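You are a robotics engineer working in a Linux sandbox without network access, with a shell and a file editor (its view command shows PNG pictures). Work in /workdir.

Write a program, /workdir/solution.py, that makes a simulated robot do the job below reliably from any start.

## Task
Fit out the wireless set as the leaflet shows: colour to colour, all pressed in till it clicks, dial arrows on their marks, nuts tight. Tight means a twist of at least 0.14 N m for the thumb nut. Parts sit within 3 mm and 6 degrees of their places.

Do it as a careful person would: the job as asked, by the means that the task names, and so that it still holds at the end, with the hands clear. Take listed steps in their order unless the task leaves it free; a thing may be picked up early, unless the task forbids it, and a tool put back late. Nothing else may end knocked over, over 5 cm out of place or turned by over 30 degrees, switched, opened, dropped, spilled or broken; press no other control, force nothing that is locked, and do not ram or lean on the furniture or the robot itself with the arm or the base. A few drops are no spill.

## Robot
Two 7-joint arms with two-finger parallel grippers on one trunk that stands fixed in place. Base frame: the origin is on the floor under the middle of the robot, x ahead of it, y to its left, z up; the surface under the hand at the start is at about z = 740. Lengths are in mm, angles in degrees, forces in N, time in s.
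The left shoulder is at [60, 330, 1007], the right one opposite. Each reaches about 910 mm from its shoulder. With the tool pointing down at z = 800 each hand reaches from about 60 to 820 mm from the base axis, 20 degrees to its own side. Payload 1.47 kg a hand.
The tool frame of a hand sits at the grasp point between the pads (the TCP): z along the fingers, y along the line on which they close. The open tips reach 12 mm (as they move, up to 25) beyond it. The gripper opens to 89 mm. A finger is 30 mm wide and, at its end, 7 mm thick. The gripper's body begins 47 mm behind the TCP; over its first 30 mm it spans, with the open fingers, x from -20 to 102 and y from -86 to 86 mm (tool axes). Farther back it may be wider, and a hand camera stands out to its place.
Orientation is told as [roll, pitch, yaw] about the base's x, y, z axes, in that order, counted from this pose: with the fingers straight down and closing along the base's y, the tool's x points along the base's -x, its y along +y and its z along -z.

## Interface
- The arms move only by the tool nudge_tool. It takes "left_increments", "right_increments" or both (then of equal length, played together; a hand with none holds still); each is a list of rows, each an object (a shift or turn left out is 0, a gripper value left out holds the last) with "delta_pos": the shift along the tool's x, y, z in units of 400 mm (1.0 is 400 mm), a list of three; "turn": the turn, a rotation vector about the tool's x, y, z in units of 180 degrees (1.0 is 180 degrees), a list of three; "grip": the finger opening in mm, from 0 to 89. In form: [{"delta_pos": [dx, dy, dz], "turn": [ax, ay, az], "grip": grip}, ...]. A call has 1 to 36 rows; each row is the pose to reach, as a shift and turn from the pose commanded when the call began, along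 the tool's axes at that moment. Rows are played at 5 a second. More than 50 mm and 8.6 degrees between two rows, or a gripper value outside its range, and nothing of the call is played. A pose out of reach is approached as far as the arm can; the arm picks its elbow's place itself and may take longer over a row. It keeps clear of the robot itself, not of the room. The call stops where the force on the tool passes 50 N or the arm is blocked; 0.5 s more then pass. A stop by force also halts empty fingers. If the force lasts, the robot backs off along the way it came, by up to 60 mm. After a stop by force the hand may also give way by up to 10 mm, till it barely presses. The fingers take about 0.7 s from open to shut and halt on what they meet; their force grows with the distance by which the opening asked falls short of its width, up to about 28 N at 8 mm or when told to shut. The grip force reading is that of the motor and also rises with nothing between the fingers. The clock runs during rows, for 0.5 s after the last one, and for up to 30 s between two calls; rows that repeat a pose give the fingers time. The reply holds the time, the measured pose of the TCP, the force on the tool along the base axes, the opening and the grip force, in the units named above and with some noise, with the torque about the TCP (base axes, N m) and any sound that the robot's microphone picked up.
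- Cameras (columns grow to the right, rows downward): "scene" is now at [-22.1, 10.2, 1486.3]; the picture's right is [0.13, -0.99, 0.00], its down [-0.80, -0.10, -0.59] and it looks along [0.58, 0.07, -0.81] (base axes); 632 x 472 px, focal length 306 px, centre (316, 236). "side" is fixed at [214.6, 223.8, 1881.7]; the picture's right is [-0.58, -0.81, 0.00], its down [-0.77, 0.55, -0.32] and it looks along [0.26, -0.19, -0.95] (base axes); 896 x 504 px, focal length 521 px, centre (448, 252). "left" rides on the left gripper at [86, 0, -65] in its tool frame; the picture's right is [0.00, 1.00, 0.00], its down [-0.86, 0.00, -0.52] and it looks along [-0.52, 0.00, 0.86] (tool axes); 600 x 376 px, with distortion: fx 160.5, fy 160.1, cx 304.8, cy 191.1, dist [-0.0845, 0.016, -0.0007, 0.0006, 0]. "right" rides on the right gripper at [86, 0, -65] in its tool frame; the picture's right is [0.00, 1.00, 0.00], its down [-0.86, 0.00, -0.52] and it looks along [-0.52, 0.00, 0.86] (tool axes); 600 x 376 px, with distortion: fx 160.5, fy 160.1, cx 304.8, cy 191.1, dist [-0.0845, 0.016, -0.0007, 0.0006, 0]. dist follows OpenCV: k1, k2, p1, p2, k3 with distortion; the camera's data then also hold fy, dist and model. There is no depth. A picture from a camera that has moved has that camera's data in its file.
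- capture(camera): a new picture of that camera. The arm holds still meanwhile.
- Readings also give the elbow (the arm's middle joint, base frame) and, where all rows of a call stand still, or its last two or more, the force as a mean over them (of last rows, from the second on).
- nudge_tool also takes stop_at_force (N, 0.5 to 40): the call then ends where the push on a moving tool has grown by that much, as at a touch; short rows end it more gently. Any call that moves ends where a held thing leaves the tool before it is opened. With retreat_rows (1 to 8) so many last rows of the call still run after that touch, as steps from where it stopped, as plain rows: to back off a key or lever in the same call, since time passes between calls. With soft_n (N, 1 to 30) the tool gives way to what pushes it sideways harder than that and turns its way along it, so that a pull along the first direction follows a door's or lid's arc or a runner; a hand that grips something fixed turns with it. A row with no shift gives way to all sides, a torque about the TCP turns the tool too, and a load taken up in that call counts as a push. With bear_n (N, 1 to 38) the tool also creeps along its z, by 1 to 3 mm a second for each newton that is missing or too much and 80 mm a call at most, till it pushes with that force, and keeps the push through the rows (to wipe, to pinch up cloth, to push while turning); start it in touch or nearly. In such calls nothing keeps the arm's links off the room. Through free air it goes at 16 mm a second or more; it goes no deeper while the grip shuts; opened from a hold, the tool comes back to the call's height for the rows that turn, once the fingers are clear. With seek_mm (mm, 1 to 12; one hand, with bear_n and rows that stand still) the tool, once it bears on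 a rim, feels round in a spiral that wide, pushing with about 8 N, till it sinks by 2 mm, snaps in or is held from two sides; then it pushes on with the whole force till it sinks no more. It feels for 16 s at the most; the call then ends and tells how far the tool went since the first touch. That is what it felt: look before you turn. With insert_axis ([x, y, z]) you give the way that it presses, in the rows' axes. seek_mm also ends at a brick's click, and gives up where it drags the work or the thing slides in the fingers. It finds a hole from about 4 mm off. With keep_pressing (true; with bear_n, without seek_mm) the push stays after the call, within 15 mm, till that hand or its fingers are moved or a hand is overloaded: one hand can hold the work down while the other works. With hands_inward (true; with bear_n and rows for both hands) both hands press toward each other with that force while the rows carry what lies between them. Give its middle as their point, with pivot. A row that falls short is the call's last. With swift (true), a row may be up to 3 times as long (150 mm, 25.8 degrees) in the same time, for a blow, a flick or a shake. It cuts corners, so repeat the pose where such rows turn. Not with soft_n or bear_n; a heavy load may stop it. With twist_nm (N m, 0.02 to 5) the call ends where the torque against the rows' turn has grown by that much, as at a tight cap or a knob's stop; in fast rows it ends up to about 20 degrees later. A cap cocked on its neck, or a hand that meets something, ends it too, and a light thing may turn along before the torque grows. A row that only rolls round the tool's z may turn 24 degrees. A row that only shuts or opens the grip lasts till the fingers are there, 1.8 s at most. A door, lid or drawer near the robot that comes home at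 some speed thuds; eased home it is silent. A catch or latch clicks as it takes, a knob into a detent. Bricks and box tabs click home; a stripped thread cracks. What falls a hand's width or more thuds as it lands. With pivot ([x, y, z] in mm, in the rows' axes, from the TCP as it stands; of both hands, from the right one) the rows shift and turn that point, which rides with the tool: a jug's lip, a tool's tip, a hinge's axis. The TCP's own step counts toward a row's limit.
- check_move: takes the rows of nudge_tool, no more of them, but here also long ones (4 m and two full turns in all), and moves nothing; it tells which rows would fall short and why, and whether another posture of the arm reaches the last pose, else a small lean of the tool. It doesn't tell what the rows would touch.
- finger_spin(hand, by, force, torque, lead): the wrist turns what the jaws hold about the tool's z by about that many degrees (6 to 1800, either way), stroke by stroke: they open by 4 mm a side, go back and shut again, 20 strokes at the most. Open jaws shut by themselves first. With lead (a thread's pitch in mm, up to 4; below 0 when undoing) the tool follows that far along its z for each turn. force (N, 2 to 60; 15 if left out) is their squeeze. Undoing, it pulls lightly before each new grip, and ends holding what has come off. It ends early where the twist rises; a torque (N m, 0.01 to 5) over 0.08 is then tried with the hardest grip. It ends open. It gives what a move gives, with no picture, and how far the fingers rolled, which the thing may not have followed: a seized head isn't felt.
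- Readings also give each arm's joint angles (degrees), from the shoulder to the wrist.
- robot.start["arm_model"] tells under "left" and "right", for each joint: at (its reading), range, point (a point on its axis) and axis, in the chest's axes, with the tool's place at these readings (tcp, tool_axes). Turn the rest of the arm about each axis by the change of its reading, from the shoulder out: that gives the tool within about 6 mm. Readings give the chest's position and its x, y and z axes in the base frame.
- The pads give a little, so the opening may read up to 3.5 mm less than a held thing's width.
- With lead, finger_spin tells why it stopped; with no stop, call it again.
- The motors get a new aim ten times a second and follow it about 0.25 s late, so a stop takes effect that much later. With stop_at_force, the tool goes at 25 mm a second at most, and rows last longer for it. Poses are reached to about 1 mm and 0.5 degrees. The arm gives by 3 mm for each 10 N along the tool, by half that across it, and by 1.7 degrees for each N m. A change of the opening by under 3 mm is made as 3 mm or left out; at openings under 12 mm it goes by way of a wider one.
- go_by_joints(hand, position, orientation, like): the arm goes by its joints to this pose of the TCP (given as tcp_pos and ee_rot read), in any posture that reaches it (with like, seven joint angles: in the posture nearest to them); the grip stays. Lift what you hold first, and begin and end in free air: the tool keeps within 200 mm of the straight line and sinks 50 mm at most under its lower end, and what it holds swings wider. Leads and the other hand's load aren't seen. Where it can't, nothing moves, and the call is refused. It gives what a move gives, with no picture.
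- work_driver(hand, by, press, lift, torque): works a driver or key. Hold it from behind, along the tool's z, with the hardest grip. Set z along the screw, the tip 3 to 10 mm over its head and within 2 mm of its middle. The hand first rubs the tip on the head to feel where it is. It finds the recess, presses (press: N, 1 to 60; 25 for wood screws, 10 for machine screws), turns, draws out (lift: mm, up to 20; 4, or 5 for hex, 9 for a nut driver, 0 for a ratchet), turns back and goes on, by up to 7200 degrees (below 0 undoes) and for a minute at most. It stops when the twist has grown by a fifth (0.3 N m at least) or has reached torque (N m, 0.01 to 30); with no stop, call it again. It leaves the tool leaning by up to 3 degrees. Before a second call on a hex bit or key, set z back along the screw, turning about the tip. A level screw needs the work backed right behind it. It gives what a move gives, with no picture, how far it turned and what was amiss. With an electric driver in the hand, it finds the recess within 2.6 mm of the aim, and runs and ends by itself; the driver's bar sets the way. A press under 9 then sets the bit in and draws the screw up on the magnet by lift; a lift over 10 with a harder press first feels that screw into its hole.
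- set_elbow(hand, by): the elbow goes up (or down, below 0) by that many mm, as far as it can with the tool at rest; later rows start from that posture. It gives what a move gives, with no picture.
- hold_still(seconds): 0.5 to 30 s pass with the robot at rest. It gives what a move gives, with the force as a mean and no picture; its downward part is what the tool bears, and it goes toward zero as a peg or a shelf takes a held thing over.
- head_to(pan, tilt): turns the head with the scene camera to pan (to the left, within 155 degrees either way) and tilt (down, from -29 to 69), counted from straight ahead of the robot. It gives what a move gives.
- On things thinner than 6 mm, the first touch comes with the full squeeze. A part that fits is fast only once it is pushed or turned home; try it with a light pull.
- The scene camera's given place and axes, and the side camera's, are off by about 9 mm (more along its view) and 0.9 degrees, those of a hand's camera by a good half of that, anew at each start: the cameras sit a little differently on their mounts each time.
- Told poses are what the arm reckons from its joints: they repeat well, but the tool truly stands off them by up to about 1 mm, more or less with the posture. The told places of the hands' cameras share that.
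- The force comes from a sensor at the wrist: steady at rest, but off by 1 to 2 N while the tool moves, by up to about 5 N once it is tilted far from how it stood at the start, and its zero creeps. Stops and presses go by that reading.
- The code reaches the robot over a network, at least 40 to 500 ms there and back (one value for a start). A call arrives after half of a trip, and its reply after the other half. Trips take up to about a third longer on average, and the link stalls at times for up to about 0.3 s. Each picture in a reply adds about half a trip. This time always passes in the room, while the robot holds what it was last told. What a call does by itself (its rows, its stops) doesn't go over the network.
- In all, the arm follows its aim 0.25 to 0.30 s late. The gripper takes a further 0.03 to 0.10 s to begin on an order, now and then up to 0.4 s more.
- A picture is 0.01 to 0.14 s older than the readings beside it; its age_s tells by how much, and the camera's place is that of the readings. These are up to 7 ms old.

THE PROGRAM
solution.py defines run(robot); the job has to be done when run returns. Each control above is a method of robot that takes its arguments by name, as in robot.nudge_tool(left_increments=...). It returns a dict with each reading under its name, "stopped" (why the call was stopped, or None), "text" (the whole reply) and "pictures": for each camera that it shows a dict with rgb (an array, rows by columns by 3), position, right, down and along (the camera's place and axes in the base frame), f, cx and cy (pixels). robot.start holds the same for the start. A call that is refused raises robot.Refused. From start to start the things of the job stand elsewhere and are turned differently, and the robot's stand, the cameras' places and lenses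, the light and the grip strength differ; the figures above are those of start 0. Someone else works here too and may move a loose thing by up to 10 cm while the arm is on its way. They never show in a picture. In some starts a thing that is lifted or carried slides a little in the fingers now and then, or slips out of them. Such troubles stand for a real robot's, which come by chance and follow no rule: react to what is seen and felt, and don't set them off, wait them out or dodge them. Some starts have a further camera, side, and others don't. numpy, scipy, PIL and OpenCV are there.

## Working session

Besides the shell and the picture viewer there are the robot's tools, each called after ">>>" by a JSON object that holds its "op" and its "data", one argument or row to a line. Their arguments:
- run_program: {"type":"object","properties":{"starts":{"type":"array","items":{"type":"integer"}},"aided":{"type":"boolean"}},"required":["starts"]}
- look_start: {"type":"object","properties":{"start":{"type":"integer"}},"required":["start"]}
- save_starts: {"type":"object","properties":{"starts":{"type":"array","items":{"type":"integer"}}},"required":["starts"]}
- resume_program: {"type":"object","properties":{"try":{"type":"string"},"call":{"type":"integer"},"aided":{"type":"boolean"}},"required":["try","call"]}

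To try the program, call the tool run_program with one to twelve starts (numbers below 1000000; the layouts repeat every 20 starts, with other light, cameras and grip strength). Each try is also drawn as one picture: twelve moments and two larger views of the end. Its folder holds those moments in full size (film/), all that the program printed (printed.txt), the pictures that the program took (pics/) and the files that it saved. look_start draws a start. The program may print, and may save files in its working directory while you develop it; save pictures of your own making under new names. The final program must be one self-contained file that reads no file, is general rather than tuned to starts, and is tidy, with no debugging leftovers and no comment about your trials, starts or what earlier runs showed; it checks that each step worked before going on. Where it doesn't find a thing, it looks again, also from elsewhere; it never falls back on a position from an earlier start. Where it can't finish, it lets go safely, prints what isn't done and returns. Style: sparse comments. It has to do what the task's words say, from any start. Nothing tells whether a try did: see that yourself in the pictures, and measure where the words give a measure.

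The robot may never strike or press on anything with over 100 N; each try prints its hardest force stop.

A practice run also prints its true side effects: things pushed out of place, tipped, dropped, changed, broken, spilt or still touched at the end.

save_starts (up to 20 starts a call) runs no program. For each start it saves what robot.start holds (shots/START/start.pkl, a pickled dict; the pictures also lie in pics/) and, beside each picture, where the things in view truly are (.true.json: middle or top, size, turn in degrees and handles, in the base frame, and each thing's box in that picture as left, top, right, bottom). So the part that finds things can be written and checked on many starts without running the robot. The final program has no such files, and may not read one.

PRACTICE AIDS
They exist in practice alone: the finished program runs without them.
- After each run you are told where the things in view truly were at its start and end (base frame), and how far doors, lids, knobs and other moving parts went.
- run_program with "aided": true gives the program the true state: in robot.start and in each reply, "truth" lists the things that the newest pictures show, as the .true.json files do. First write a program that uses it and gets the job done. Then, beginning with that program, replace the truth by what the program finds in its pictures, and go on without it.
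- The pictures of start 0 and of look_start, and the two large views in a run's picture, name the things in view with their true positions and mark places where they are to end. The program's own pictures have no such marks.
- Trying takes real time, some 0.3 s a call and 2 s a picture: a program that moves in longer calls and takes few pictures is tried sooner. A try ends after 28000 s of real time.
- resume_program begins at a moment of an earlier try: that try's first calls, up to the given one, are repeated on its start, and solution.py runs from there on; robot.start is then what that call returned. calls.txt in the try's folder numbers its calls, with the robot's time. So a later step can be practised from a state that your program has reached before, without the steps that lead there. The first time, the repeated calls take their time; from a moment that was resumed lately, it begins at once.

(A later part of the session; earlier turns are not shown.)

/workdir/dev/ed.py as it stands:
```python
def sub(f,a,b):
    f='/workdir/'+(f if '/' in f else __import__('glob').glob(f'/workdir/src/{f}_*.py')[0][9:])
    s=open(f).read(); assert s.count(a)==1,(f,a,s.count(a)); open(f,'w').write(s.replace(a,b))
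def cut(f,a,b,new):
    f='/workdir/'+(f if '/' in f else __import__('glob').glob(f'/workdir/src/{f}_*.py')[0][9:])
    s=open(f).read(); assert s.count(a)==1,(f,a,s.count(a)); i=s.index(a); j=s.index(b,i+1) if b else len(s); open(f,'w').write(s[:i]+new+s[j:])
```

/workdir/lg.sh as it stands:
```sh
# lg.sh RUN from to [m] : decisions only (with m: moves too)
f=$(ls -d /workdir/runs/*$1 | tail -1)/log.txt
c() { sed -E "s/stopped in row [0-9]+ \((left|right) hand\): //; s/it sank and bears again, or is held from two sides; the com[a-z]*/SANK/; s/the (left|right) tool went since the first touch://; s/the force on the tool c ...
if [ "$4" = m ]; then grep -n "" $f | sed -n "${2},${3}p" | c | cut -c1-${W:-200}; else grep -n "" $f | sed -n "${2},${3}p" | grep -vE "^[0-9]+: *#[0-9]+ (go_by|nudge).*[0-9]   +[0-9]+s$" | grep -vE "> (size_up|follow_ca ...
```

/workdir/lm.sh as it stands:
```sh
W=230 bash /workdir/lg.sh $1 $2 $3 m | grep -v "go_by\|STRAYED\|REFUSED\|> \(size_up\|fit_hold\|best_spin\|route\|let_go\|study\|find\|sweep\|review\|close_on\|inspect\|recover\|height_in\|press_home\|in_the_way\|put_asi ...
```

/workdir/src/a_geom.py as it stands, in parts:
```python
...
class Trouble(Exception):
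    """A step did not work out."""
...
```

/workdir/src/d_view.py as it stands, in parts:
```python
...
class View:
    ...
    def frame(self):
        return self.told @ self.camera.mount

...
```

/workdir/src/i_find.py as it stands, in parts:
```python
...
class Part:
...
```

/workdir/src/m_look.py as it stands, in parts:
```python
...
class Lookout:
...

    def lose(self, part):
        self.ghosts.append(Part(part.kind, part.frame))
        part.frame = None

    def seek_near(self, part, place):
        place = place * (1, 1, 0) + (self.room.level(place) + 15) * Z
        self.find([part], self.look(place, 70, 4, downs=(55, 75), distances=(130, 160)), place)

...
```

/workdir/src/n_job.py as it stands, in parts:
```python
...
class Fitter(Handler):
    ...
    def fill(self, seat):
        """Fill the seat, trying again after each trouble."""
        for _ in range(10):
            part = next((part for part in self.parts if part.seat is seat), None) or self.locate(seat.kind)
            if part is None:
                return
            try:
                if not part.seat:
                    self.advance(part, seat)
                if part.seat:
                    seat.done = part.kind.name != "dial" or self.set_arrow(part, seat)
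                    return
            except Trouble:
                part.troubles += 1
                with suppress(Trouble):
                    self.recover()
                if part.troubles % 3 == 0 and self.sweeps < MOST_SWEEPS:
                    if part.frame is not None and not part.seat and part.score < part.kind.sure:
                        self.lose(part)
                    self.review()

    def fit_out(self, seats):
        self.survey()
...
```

View /tmp/a.png

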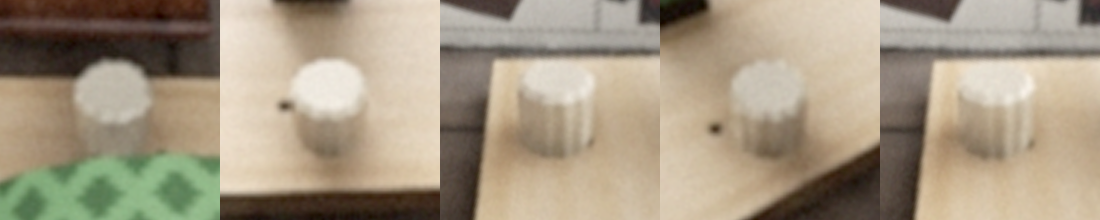

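```bash
cd /workdir && python - <<'E'
exec(open('/workdir/dev/ed.py').read())
sub('m','''            self.lose(part)
            self.seek_near(part, place)
            raise Trouble(f"the {kind.name} was not where it had been seen")
''','''            ghost = Part(kind, part.frame)
            self.seek_near(part, place)
            if part.frame is None or part.score < 0.8 * kind.sure or np.linalg.norm(part.frame[:3, 3] - place) > 4:
                self.ghosts.append(ghost)
                raise Trouble(f"the {kind.name} was not where it had been seen")
''')
cut('m','    def lose(self','    def seek_near','')
sub('n','''                        self.lose(part)
''','''                        self.ghosts.append(Part(part.kind, part.frame))
                        part.frame = None
''')
E
f(){ W=175 bash lg.sh $1 $2 $3 | grep -v "^[0-9]*: *#\|^[0-9]*: *~\|inspect\|recover\|in_the_way" | grep "$4\|TROUBLE\|route\|snatch" | cut -c1-175; }; f 014_start515 385 640 knob | head -30
```

```text
388:> advance <knob [544.8 -271.9 751.4] z[0 0 -100] x180 s=0.69 | T-off [1.2 -0.1 -0.4] yaw=78.0 tilt=180> seat knob
397:  < size_up False <knob [544.8 -271.9 751.4] z[0 0 -100] x180 s=0.20 | T-off [1.2 -0.1 -0.4] yaw=78.0 tilt=180>
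405:  < seek_near  <knob [585 -259.6 751.3] z[0 0 -100] x180 s=0.73 | T-off [-39 -12.4 -0.3] yaw=78.0 tilt=180>
408:! advance TROUBLE the knob was not where it had been seen
411:> advance <knob [585 -259.6 751.3] z[0 0 -100] x180 s=0.73 | T-off [-39 -12.4 -0.3] yaw=78.0 tilt=180> seat knob
418:  < size_up True <knob [584.6 -259.2 751.4] z[0 0 -100] x-44 s=0.54 | T-off [-38.6 -12.8 -0.4] yaw=78.0 tilt=180>
423: < route move 5.9 [grip right w24 [2.8 4.5 -25.6] z[-27 -42 87] x-122, grip left w24 [-1.6 1 23.5] z[-22 14 -97] x-32] -> [520.7 225.6 832 ] z[0 0 100] x32 SEAT
430: < close_on  <knob [584.6 -259.2 751.4] z[0 0 -100] x-44 s=0.54 | T-off [-0.6 0.2 0.6] yaw=76.0 tilt=180>
433: > hand_over right <knob [583.7 -259.9 806.4] z[0 0 -100] x-44 s=0.54 | T-off [0.3 0.9 -0.4] yaw=76.0 tilt=180> grip left w24 [-1.6 1 23.5] z[-22 14 -97] x-32
439:   > show_hold right <knob [497.4 8.2 936.8] z[30 87 40] x172 s=0.54 | T-off [-0.4 -0.2 0.2] yaw=63.0 tilt=67>
448:   < show_hold  right <knob [475.2 85 995.3] z[-17 90 39] x-158 s=0.54 | T-off [-0.2 0 -0.3] yaw=121.0 tilt=68>
455:  < close_on  <knob [475.2 85 995.3] z[-17 90 39] x-158 s=0.54 | T-off [-0.2 0 -0.3] yaw=122.0 tilt=68>
471:  > feel_in left <knob [521.6 225.1 857.5] z[0 0 100] x106 s=0.54 | T-off [-0.6 -1.1 0.5] yaw=-6.0 tilt=1> seat knob [521.5 225 832 ] z[0 0 100] x107 0
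474:  < feel_in True left <knob [520.8 226.2 830.7] z[-3 -1 100] x107 s=0.54 | T-off [-0.8 -1.2 1.3] yaw=-6.0 tilt=0>
475: < insert True left <knob [520.8 226.2 830.7] z[-3 -1 100] x107 s=0.54 | T-off [-0.8 -1.2 1.3] yaw=-6.0 tilt=0>
482:> advance <knob [753.9 679.6 752 ] z[4 -100 0] x-178 s=0.53 | T-off [-233.9 -454.6 80 ] yaw=-6.0 tilt=0> seat knob
492:  < size_up True <knob [752.5 683.7 755 ] z[-26 47 84] x94 s=0.51 | T-off [-232.5 -458.7 77 ] yaw=-6.0 tilt=0>
497:  < size_up False <knob [752.5 683.7 755 ] z[-26 47 84] x94 s=0.43 | T-off [-232.5 -458.7 77 ] yaw=-6.0 tilt=0>
507:  < seek_near  <knob [753.8 679.2 752 ] z[-3 100 0] x1 s=0.53 | T-off [-233.8 -454.2 80 ] yaw=-6.0 tilt=0>
510:! advance TROUBLE the knob was not where it had been seen
513:> advance <knob [753.8 679.2 752 ] z[-3 100 0] x1 s=0.53 | T-off [-233.8 -454.2 80 ] yaw=-6.0 tilt=0> seat knob
521:  < size_up True <knob [758.8 681.6 751.8] z[-100 1 0] x89 s=0.49 | T-off [-238.8 -456.6 80.2] yaw=-6.0 tilt=0>
526:  < size_up True <knob [758.8 681.3 751.8] z[-100 2 0] x89 s=0.48 | T-off [-238.8 -456.3 80.2] yaw=-6.0 tilt=0>
531: < route move 9.9 [grip left w24 [19.6 -0 15.6] z[-87 0 -50] x180] -> [519.1 17.6 832 ] z[0 0 100] x150 SEAT
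542: ! close_on TROUBLE the knob was not caught
543:! advance TROUBLE the knob was not caught
546:> advance <knob [758.8 681.3 751.8] z[-100 2 0] x89 s=0.48 | T-off [-238.8 -456.3 80.2] yaw=-6.0 tilt=0> seat knob
555:  < size_up False <knob [758.8 681.3 751.8] z[-100 2 0] x89 s=0.40 | T-off [-238.8 -456.3 80.2] yaw=-6.0 tilt=0>
560:  < size_up True <knob [754.9 682 751.8] z[-100 1 0] x89 s=0.45 | T-off [-234.9 -457 80.2] yaw=-6.0 tilt=0>
565: < route move 15.0 [grip left w24 [22.9 -0.1 12.8] z[-87 1 -50] x180] -> [519.1 17.6 832 ] z[0 0 100] x150 SEAT
```

```bash
cd /workdir && C=185 bash lm.sh 014_start517 1140 1186 "s/xx//" | grep -v "size_up\|fit_hold" | tail -24; echo; C=185 bash lm.sh 014_start509 700 744 "s/xx//" | grep -v "size_up\|fit_hold" | tail -22
```

```text
1153:   < show_hold  left <red plug [541.9 40.3 979.5] z[0 0 100] x-58 s=0.62 | T-off [0.1 -0.3 -0.5] yaw=109.0 tilt=1>
1156:  #880 l t=1663 [562.1 269.7 873.7] [-0 -45 -60] F [-1.2 -0.1 -0.2] g 13.2
1157:  #881 l t=1664 [564.4 268.9 873.8] [-0 -45 -60] F [-1.5 0 -0.3] g 13.2
1158:  > feel_in left <red plug [576.1 248.9 862.6] z[0 0 100] x-58 s=0.62 | T-off [-0.1 -0.9 0.4] yaw=109.0 tilt=1> seat red plug [575.8 249.2 839.2] z[0 0 100] x-58 0
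1159:   #882 l t=1665 [564.7 268.7 864.9] [-0 -45 -60] F [-1.3 -0.6 -0.2] g 13.2
1160:   #883 l t=1669 [565.2 267.6 852.4] [-1 -46 -60] F [-0.3 -0.5 1.3] g 13.2 {bear_n: 12, seek_mm: 3}  SANK [ [0.5, -1.1, -8.3]]
1161:  < feel_in True left <red plug [576.8 247.3 841.8] z[-1 3 100] x-59 s=0.62 | T-off [0.2 -1.3 0.2] yaw=109.0 tilt=4>
1162:  > push 42
1163:   #884 l t=1670 [565.2 267.7 852.3] [-1 -47 -60] F [-2.9 0.3 9.5] g 13.2
1164:   #885 l t=1672 [565 267.7 852.2] [-0 -47 -60] F [-3.1 -0.6 17.6] g 13.2
1165:   #886 l t=1674 [564 268.8 850 ] [-1 -46 -59] F [-3 2 21.2] g 13.7
1166:   #887 l t=1675 [564.1 269 849.8] [-1 -46 -60] F [-2.9 2.3 29 ] g 13.7
1167:   #888 l t=1676 [563.1 269.5 848.8] [-0 -47 -60] F [-6.1 4.4 36.2] g 13.7
1168:   #889 l t=1678 [563.2 269.6 848.7] [-1 -47 -60] F [-6.6 5.6 42.9] g 13.7
1169:   #890 l t=1680 [563.3 269.4 849 ] [-1 -46 -59] F [-6.4 2.7 1.8] g 13.7
1170:  < push 3.70
1171: < insert False left <red plug [574.9 249.1 838.2] z[0 2 100] x-59 s=0.62 | T-off [1.1 -2.1 0.8] yaw=110.0 tilt=15>
1173:  #891 l t=1681 [563.3 269.4 849 ] [-1 -46 -60] F [-1.2 0.1 -0.5] g 28.3
1174:  #892 l t=1682 [564.2 270.4 858.3] [-0 -46 -60] F [-1 -0.1 -0.5] g 28.3
1175:  #893 l t=1684 [556.6 281.6 897.2] [-1 -46 -59] F [-1.3 -0.2 -0.4] g 28.3
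1178:  #894 l t=1686 [556.7 281.6 897 ] [-1 -46 -59] F [-1.2 -0.2 -0.4] g 88.8
1184: < height_in  <red plug [573.6 250.3 848.3] z[0 0 100] x-59 s=0.12 | T-off [28.4 -21.3 -23.3] yaw=57.0 tilt=89>
1185: ~ the red plug is not fast
1186:! advance TROUBLE the red plug is not fast

714:  #532 r t=1147 [505.7 164.6 894 ] [-0 15 -107] g 13.6
715:  > feel_in right <yellow plug [506.5 167.6 862.3] z[0 0 100] x-107 s=0.72 | T-off [-0.5 -0.6 0.7] yaw=83.0 tilt=11> seat yellow plug [506.2 167.5 839.2] z[0 0 100] x-107 0
716:   #533 r t=1148 [505.5 164.5 885.1] [-0 15 -107] g 13.6
717:   #534 r t=1163 [504.7 161.2 867.4] [0 16 -107] g 13.6 {bear_n: 12, seek_mm: 3}  SANK [ [-1.4, -3.9, -13.7]]
718:  < feel_in True right <yellow plug [505.7 164.4 835.7] z[0 -1 100] x-107 s=0.72 | T-off [-0.7 -1.4 4.3] yaw=90.0 tilt=20>
719:  > push 42
720:   #535 r t=1164 [504.9 161.4 867.4] [0 16 -107] F [-2.7 -2.4 7.7] g 13.6
721:   #536 r t=1166 [504.6 161.1 867.4] [0 16 -107] F [-1.5 -0.9 13.1] g 13.6
722:   #537 r t=1167 [504.6 161.1 867.3] [0 16 -107] F [1.1 1.3 19.1] g 13.6
723:   #538 r t=1169 [504.7 161.5 867.3] [0 15 -107] F [2.1 3.5 25.3] g 13.6
724:   #539 r t=1171 [504.4 160.7 865.6] [-0 15 -107] F [0 1.3 34.1] g 13.6
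725:   #540 r t=1172 [503.9 159.9 856.1] [-0 15 -107] F [1.5 2.1 31.9] g 13.3
726:   #541 r t=1174 [504.2 160 853.6] [-0 15 -107] F [-1.7 -2.5 39.1] g 13.3
727:   #542 r t=1176 [504.1 159.9 853.4] [0 15 -107] F [-2.3 -2.1 2.6] g 13.3
728:  < push 13.80
729: < insert False right <yellow plug [505.1 162.9 821.7] z[0 0 100] x-107 s=0.72 | T-off [-0.1 0.1 17.3] yaw=84.0 tilt=15>
731:  #543 r t=1177 [504.9 161.2 853.3] [0 15 -107] g 28.1
732:  #544 r t=1178 [503.4 158.6 862.8] [0 15 -107] g 28.1
733:  #545 r t=1180 [500.7 148.6 901.3] [0 15 -107] g 28.1
742: < height_in  <yellow plug [507.5 168.1 848.4] z[0 0 100] x-107 s=0.20 | T-off [-29.5 -22.1 -23.4] yaw=139.0 tilt=89>
743: ~ the yellow plug is not fast
744:! advance TROUBLE the yellow plug is not fast
```

```bash
cd /workdir && C=185 bash lm.sh 014_start510 972 1007 "s/xx//" | grep -v "size_up\|fit_hold" | tail -17; echo; C=185 bash lm.sh 014_start519 905 1131 "s/xx//" | grep -v "^[0-9]*: *~\|fit_hold\|g 88\|inspect\|in_the_way" | cut -c1-185 | head -64
```

```text
985: #708 r t=1770 [654.2 -187.7 807.8] [-19 1 -83] g 58.0
986: #709 r t=1772 [653.3 -187.6 850.3] [-19 1 -83] g 58.0
987: > insert right <cream coil [649.6 -187.9 839.7] z[14 72 68] x115 s=0.51 | T-off [-3.6 -6.1 -13.7] yaw=-105.0 tilt=38> seat cream coil arr(2, 4, 4)
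990:  #712 r t=1777 [600.7 57.8 904.5] [0 45 -89] g 58.0
995:  #714 r t=1779 [602.9 58.2 904.4] [0 45 -89] F [-0.1 1.1 -0.8] g 58.0
996:  > feel_in right <cream coil [602.8 66.2 896.4] z[0 0 100] x91 s=0.51 | T-off [0.2 4.8 -14.4] yaw=-119.0 tilt=9> seat cream coil [603.1 66 872.5] z[0 0 100] x91 0
997:   #715 r t=1781 [603.3 58.2 895.4] [0 45 -89] F [0.4 1 -0.7] g 58.0
998:   #716 r t=1799 [603.4 56.4 880.7] [1 46 -88] F [-1.6 2.9 7.7] g 56.8 {bear_n: 12, seek_mm: 3}  [ [-0.2, -2.9, -2.7]]
999:  < feel_in True right <cream coil [603.3 64.5 872.8] z[-1 -1 100] x91 s=0.51 | T-off [0.7 5.5 -11.8] yaw=-122.0 tilt=12>
1000:  > push 42
1001:   #717 r t=1801 [603.6 56.9 880.6] [1 46 -89] F [-2.4 1.8 14 ] g 56.8
1002:   #718 r t=1803 [602.5 52.2 864.9] [0 45 -87] g 22.4  the held thing left the tool 
1003:   #719 r t=1805 [603.7 56.7 864.4] [1 45 -88] F [-0.3 0.9 0 ] g 22.4
1004:  < push 15.80
1005:  ~ the cream coil slipped out
1006: ! insert TROUBLE the cream coil slipped out
1007:! advance TROUBLE the cream coil slipped out

905:  < size_up False <cream coil [792 267 781.4] z[-33 -3 94] x-0 s=0.30 | T-off [-170 -342 -6.4] yaw=88.0 tilt=30>
912:  < size_up False <cream coil [792 267 781.4] z[-33 -3 94] x-0 s=0.18 | T-off [-170 -342 -6.4] yaw=88.0 tilt=30>
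913:  > seek_near <cream coil None s=0.18 > [792 267 781.4]
924:  < seek_near  <cream coil [716.1 279.5 827.5] z[100 -2 0] x-97 s=0.39 | T-off [-94.1 -354.5 -52.5] yaw=88.0 tilt=30>
927:! advance TROUBLE the cream coil was not where it had been seen
930:> advance <cream coil [716.1 279.5 827.5] z[100 -2 0] x-97 s=0.39 | T-off [-94.1 -354.5 -52.5] yaw=88.0 tilt=30> seat cream coil
938:  < size_up True <cream coil [717 280.5 827.5] z[100 1 0] x180 s=0.37 | T-off [-95 -355.5 -52.5] yaw=88.0 tilt=30>
945:  < size_up True <cream coil [713.7 278.4 827.5] z[93 -36 0] x-169 s=0.35 | T-off [-91.7 -353.4 -52.5] yaw=88.0 tilt=30>
948: < route move 7.0 [grip left w56 [13.6 -0 -0 ] z[-100 0 0] x97, grip right w19 [0 3.8 38.4] z[0 -50 -87] x-90] -> [646.3 179.5 872.5] z[0 0 100] x91 SEAT
951:  #698 l t=1540 [720.5 275.4 862.2] [0 -0 159] g 72.0
952:  #699 l t=1542 [713.6 278.2 841.7] [0 -0 159] g 72.0 {saf: 7}  
953:  #700 l t=1543 [715 281.6 842.4] [-0 0 159] F [0.8 3.7 0.5] g 35.3
954:  #701 l t=1544 [713.3 278.7 841.6] [-0 0 159] g 72.0
955:  #702 l t=1546 [727.3 272.9 883.5] [-0 0 159] g 72.0
957: ! close_on TROUBLE the cream coil was not caught
958:! advance TROUBLE the cream coil was not caught
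961:> advance <cream coil [713.7 278.4 827.5] z[93 -36 0] x-169 s=0.35 | T-off [-91.7 -353.4 -52.5] yaw=88.0 tilt=30> seat cream coil
973:  < size_up True <cream coil [713.9 281.4 827.5] z[100 -10 0] x144 s=0.37 | T-off [-91.9 -356.4 -52.5] yaw=88.0 tilt=30>
981:  < size_up True <cream coil [713.7 280.9 827.5] z[100 -8 0] x160 s=0.37 | T-off [-91.7 -355.9 -52.5] yaw=88.0 tilt=30>
984: < route move 9.5 [grip left w56 [-19.9 0 7.1] z[97 0 26] x-180, grip right w19 [-0 3.8 38.4] z[0 -50 -87] x-90] -> [646.3 179.5 872.5] z[0 0 100] x91 SEAT
987:  #724 l t=1584 [718.7 279.9 869.6] [-0 15 175] g 76.0
988:  #725 l t=1586 [720 280 850.7] [-0 15 175] F [-0.3 0.6 0 ] g 76.0 {saf: 7}  FORCE asked; t 
989:  #726 l t=1587 [720 280 850.7] [-0 15 175] g 76.0
990:  #727 l t=1589 [716.5 281.4 892.4] [-0 15 175] F [-0.6 0.9 -1.2] g 76.0
992: ! close_on TROUBLE the cream coil was not caught
993:! advance TROUBLE the cream coil was not caught
1032: < size_up True <silver valve [496.6 435.1 775.1] z[51 85 13] x61 s=0.59 | T-off [-0.6 -2.1 -0.1] yaw=178.0 tilt=83>
1034: < size_up True <blue valve [581.4 415.6 775 ] z[98 -18 13] x12 s=0.69 >
1036: < size_up True <silver valve [709.6 576.7 764.5] z[-33 92 -22] x-70 s=0.58 | T-off [-213.6 -143.7 10.5] yaw=178.0 tilt=83>
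1038: < size_up False <orange valve [592 509.6 775.1] z[70 -70 13] x-53 s=0.32 >
1042:> advance <cream coil [622.3 -69.9 786.5] z[0 0 100] x110 s=0.50 | T-off [-0.3 -5.1 -11.5] yaw=88.0 tilt=30> seat cream coil
1051:  < size_up True <cream coil [621.6 -69.7 788 ] z[0 0 100] x-72 s=0.47 | T-off [0.4 -5.3 -13 ] yaw=88.0 tilt=30>
1054: < route move 5.4 [grip left w56 [12 0 9.6] z[0 0 -100] x180] -> [646 179.4 872.5] z[0 0 100] x-89 SEAT
1059:  #796 l t=1670 [627.1 -85 820.1] [0 0 -72] g 64.0
1060:  #797 l t=1672 [625.7 -81 797.1] [0 0 -72] g 64.0 {saf: 7}  
1061:  #798 l t=1674 [625.8 -80.9 797.4] [0 0 -72] g 57.5
1063: #799 l t=1676 [625.5 -81.5 809 ] [0 0 -72] F [-0.9 0.4 -1.1] g 57.5
1064: #800 l t=1677 [625.8 -81.2 852.5] [0 0 -72] F [-0.9 0.4 -1.5] g 57.5
1065: > insert left <cream coil [622 -69.8 842.9] z[0 0 100] x-72 s=0.47 | T-off [-1 -5.2 -12.9] yaw=88.0 tilt=30> seat cream coil arr(2, 4, 4)
1068:  #803 l t=1681 [646.3 166.8 905.5] [0 0 -88] g 57.5
1073:  #805 l t=1682 [646.2 166.8 905.6] [0 0 -88] F [-0.5 0.4 -1 ] g 57.5
1074:  > feel_in left <cream coil [645.9 178.8 896 ] z[0 0 100] x-88 s=0.47 | T-off [-1.9 -4.8 -12 ] yaw=72.0 tilt=30> seat cream coil [646.4 179.9 872.5] z[0 0 100] x-89 0
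1075:   #806 l t=1683 [646.2 168.1 896.5] [0 0 -88] F [-0.6 0.5 -1 ] g 57.5
1076:   #807 l t=1688 [648.6 177.9 873.4] [1 2 -88] F [-1.4 1.1 0.7] g 56.7 {bear_n: 12, seek_mm: 3}  SANK [ [1.2, 8.5, -9.5]]
1077:  < feel_in False left <cream coil [648.4 190.2 864.1] z[-1 -3 100] x-88 s=0.47 | T-off [-3.4 -6.2 -9.1] yaw=70.0 tilt=47>
1078:  #808 l t=1690 [648.9 177.6 906.5] [1 2 -88] F [-0.7 0.4 -1.3] g 56.7
1079:  > show_hold left <cream coil [648.7 189.8 897.2] z[-1 -3 100] x-88 s=0.47 | T-off [-2.7 -6.8 -9.2] yaw=69.0 tilt=47>
1086:  < show_hold  left <cream coil [535.5 69.4 981 ] z[34 64 69] x-119 s=0.47 | T-off [-5.5 -3.4 -10 ] yaw=39.0 tilt=47>
1088:  #817 l t=1702 [646.3 164.9 894 ] [0 47 -89] g 56.7
1093:  #819 l t=1703 [646.4 164.9 894.1] [0 47 -89] g 56.7
1094:  > feel_in left <cream coil [646.1 179.2 896.4] z[0 0 100] x-89 s=0.47 | T-off [-3.1 2.8 -11.4] yaw=77.0 tilt=12> seat cream coil [646.3 179.8 872.5] z[0 0 100] x-89 1
1095:   #820 l t=1704 [647 165.2 884.3] [0 47 -89] g 56.7
1096:   #821 l t=1722 [645.9 157.3 869.1] [1 48 -85] F [1.8 1.2 7.6] g 56.1 {bear_n: 12, seek_mm: 4}  [ [-1.3, -7.4, -2.0]]
1097:  < feel_in False left <cream coil [644.9 171.6 871.5] z[-2 -1 100] x-86 s=0.47 | T-off [-3.9 1.4 -8.5] yaw=83.0 tilt=15>
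1098:  #822 l t=1724 [643 156.8 888.4] [0 47 -86] F [-0.7 0.2 -1 ] g 56.1
1099:  #823 l t=1725 [646.1 156.7 894.8] [2 48 -85] g 56.1
1100:  > show_hold left <cream coil [645.1 171 897.2] z[-2 -1 100] x-87 s=0.47 | T-off [-4.1 2 -8.2] yaw=83.0 tilt=15>
1104:  < show_hold  left <cream coil [536.5 73.2 992.5] z[-2 1 100] x-116 s=0.47 | T-off [-2.5 2.8 -8.5] yaw=53.0 tilt=15>
1106:  #827 l t=1730 [646.3 164.9 893.7] [-0 48 -89] g 56.1
1110:   > show_hold left <cream coil [645.9 179.2 896 ] z[0 0 100] x-89 s=0.47 | T-off [-3.9 1.8 -8 ] yaw=81.0 tilt=16>
1114:   < show_hold  left <cream coil [536.5 72.7 992.3] z[0 0 100] x-119 s=0.47 | T-off [-2.5 3.3 -8.3] yaw=51.0 tilt=16>
1117:  #832 l t=1735 [646.5 164.3 893.5] [-0 48 -89] g 56.1
1118:  #833 l t=1736 [647.3 165.5 893.5] [-0 48 -89] g 56.1
1119:  > feel_in left <cream coil [647 179.8 895.8] z[0 0 100] x-89 s=0.47 | T-off [-4 1.2 -7.8] yaw=81.0 tilt=16> seat cream coil [646.4 179.9 872.5] z[0 0 100] x-89 2
```

```bash
cd /workdir && wc -l src/*.py
```

```text
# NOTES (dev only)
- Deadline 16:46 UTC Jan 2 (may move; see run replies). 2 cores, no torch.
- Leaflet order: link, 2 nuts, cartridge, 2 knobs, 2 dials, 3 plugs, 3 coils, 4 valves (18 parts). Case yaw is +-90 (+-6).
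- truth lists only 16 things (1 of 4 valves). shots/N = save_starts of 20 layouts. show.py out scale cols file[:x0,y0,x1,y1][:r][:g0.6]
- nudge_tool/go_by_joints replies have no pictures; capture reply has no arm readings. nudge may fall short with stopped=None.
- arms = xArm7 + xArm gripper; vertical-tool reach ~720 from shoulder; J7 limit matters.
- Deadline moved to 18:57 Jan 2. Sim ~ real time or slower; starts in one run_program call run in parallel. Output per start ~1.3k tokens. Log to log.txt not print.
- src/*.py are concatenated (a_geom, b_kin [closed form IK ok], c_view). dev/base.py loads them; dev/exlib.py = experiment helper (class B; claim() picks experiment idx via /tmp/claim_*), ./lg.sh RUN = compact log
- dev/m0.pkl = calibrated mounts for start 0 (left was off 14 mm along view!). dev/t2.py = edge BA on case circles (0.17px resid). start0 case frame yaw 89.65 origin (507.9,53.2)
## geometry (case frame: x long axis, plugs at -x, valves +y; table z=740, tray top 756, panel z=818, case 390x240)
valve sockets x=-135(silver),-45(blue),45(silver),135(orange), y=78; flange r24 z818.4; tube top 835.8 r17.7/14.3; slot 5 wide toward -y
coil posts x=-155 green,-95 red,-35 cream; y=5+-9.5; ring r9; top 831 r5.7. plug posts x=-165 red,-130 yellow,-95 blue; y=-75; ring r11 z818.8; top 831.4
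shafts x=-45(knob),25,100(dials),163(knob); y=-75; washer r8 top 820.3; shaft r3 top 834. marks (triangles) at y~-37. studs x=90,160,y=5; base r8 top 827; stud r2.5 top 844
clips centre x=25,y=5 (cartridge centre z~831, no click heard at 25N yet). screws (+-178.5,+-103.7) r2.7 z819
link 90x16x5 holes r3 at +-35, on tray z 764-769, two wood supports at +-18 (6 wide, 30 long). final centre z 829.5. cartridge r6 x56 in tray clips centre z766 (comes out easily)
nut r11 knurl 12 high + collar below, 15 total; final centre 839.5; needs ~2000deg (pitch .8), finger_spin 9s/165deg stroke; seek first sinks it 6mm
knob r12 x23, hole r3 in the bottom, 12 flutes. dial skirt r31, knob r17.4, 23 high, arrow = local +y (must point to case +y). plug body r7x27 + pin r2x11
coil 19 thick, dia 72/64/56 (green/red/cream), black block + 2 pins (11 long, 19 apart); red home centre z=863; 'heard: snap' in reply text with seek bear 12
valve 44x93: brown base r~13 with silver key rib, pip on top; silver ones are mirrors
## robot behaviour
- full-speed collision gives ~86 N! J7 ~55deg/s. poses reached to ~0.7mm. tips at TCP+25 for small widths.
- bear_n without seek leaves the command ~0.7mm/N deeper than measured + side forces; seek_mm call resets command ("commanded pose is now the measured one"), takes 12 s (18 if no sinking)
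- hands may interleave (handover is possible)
gripper (tool frame): pad 30 wide x37 long, 7 thick at tip(9 from 10 back); tip(w)=12+sqrt(55^2-(35.5-(89-w)/2)^2)-42; knuckle z -18..-45, y w/2-2..w/2+17; linkage corner z-50,y=w/2+40;
 body z<-47: y+-48, x+-20 widening to +-38 at z-140; camera = 20mm cube centred (91.7,0,-74.4) on a stalk => camera-low tilt up to ~42deg on a table, camera-high ~65
   105 src/a_geom.py
    66 src/b_kin.py
    88 src/c_solid.py
   100 src/d_view.py
   145 src/e_case.py
   137 src/f_shape.py
    97 src/g_fit.py
   149 src/h_room.py
   227 src/i_find.py
   272 src/j_arm.py
   132 src/k_grasp.py
   194 src/l_plan.py
   334 src/m_look.py
   464 src/n_job.py
  2510 total
```

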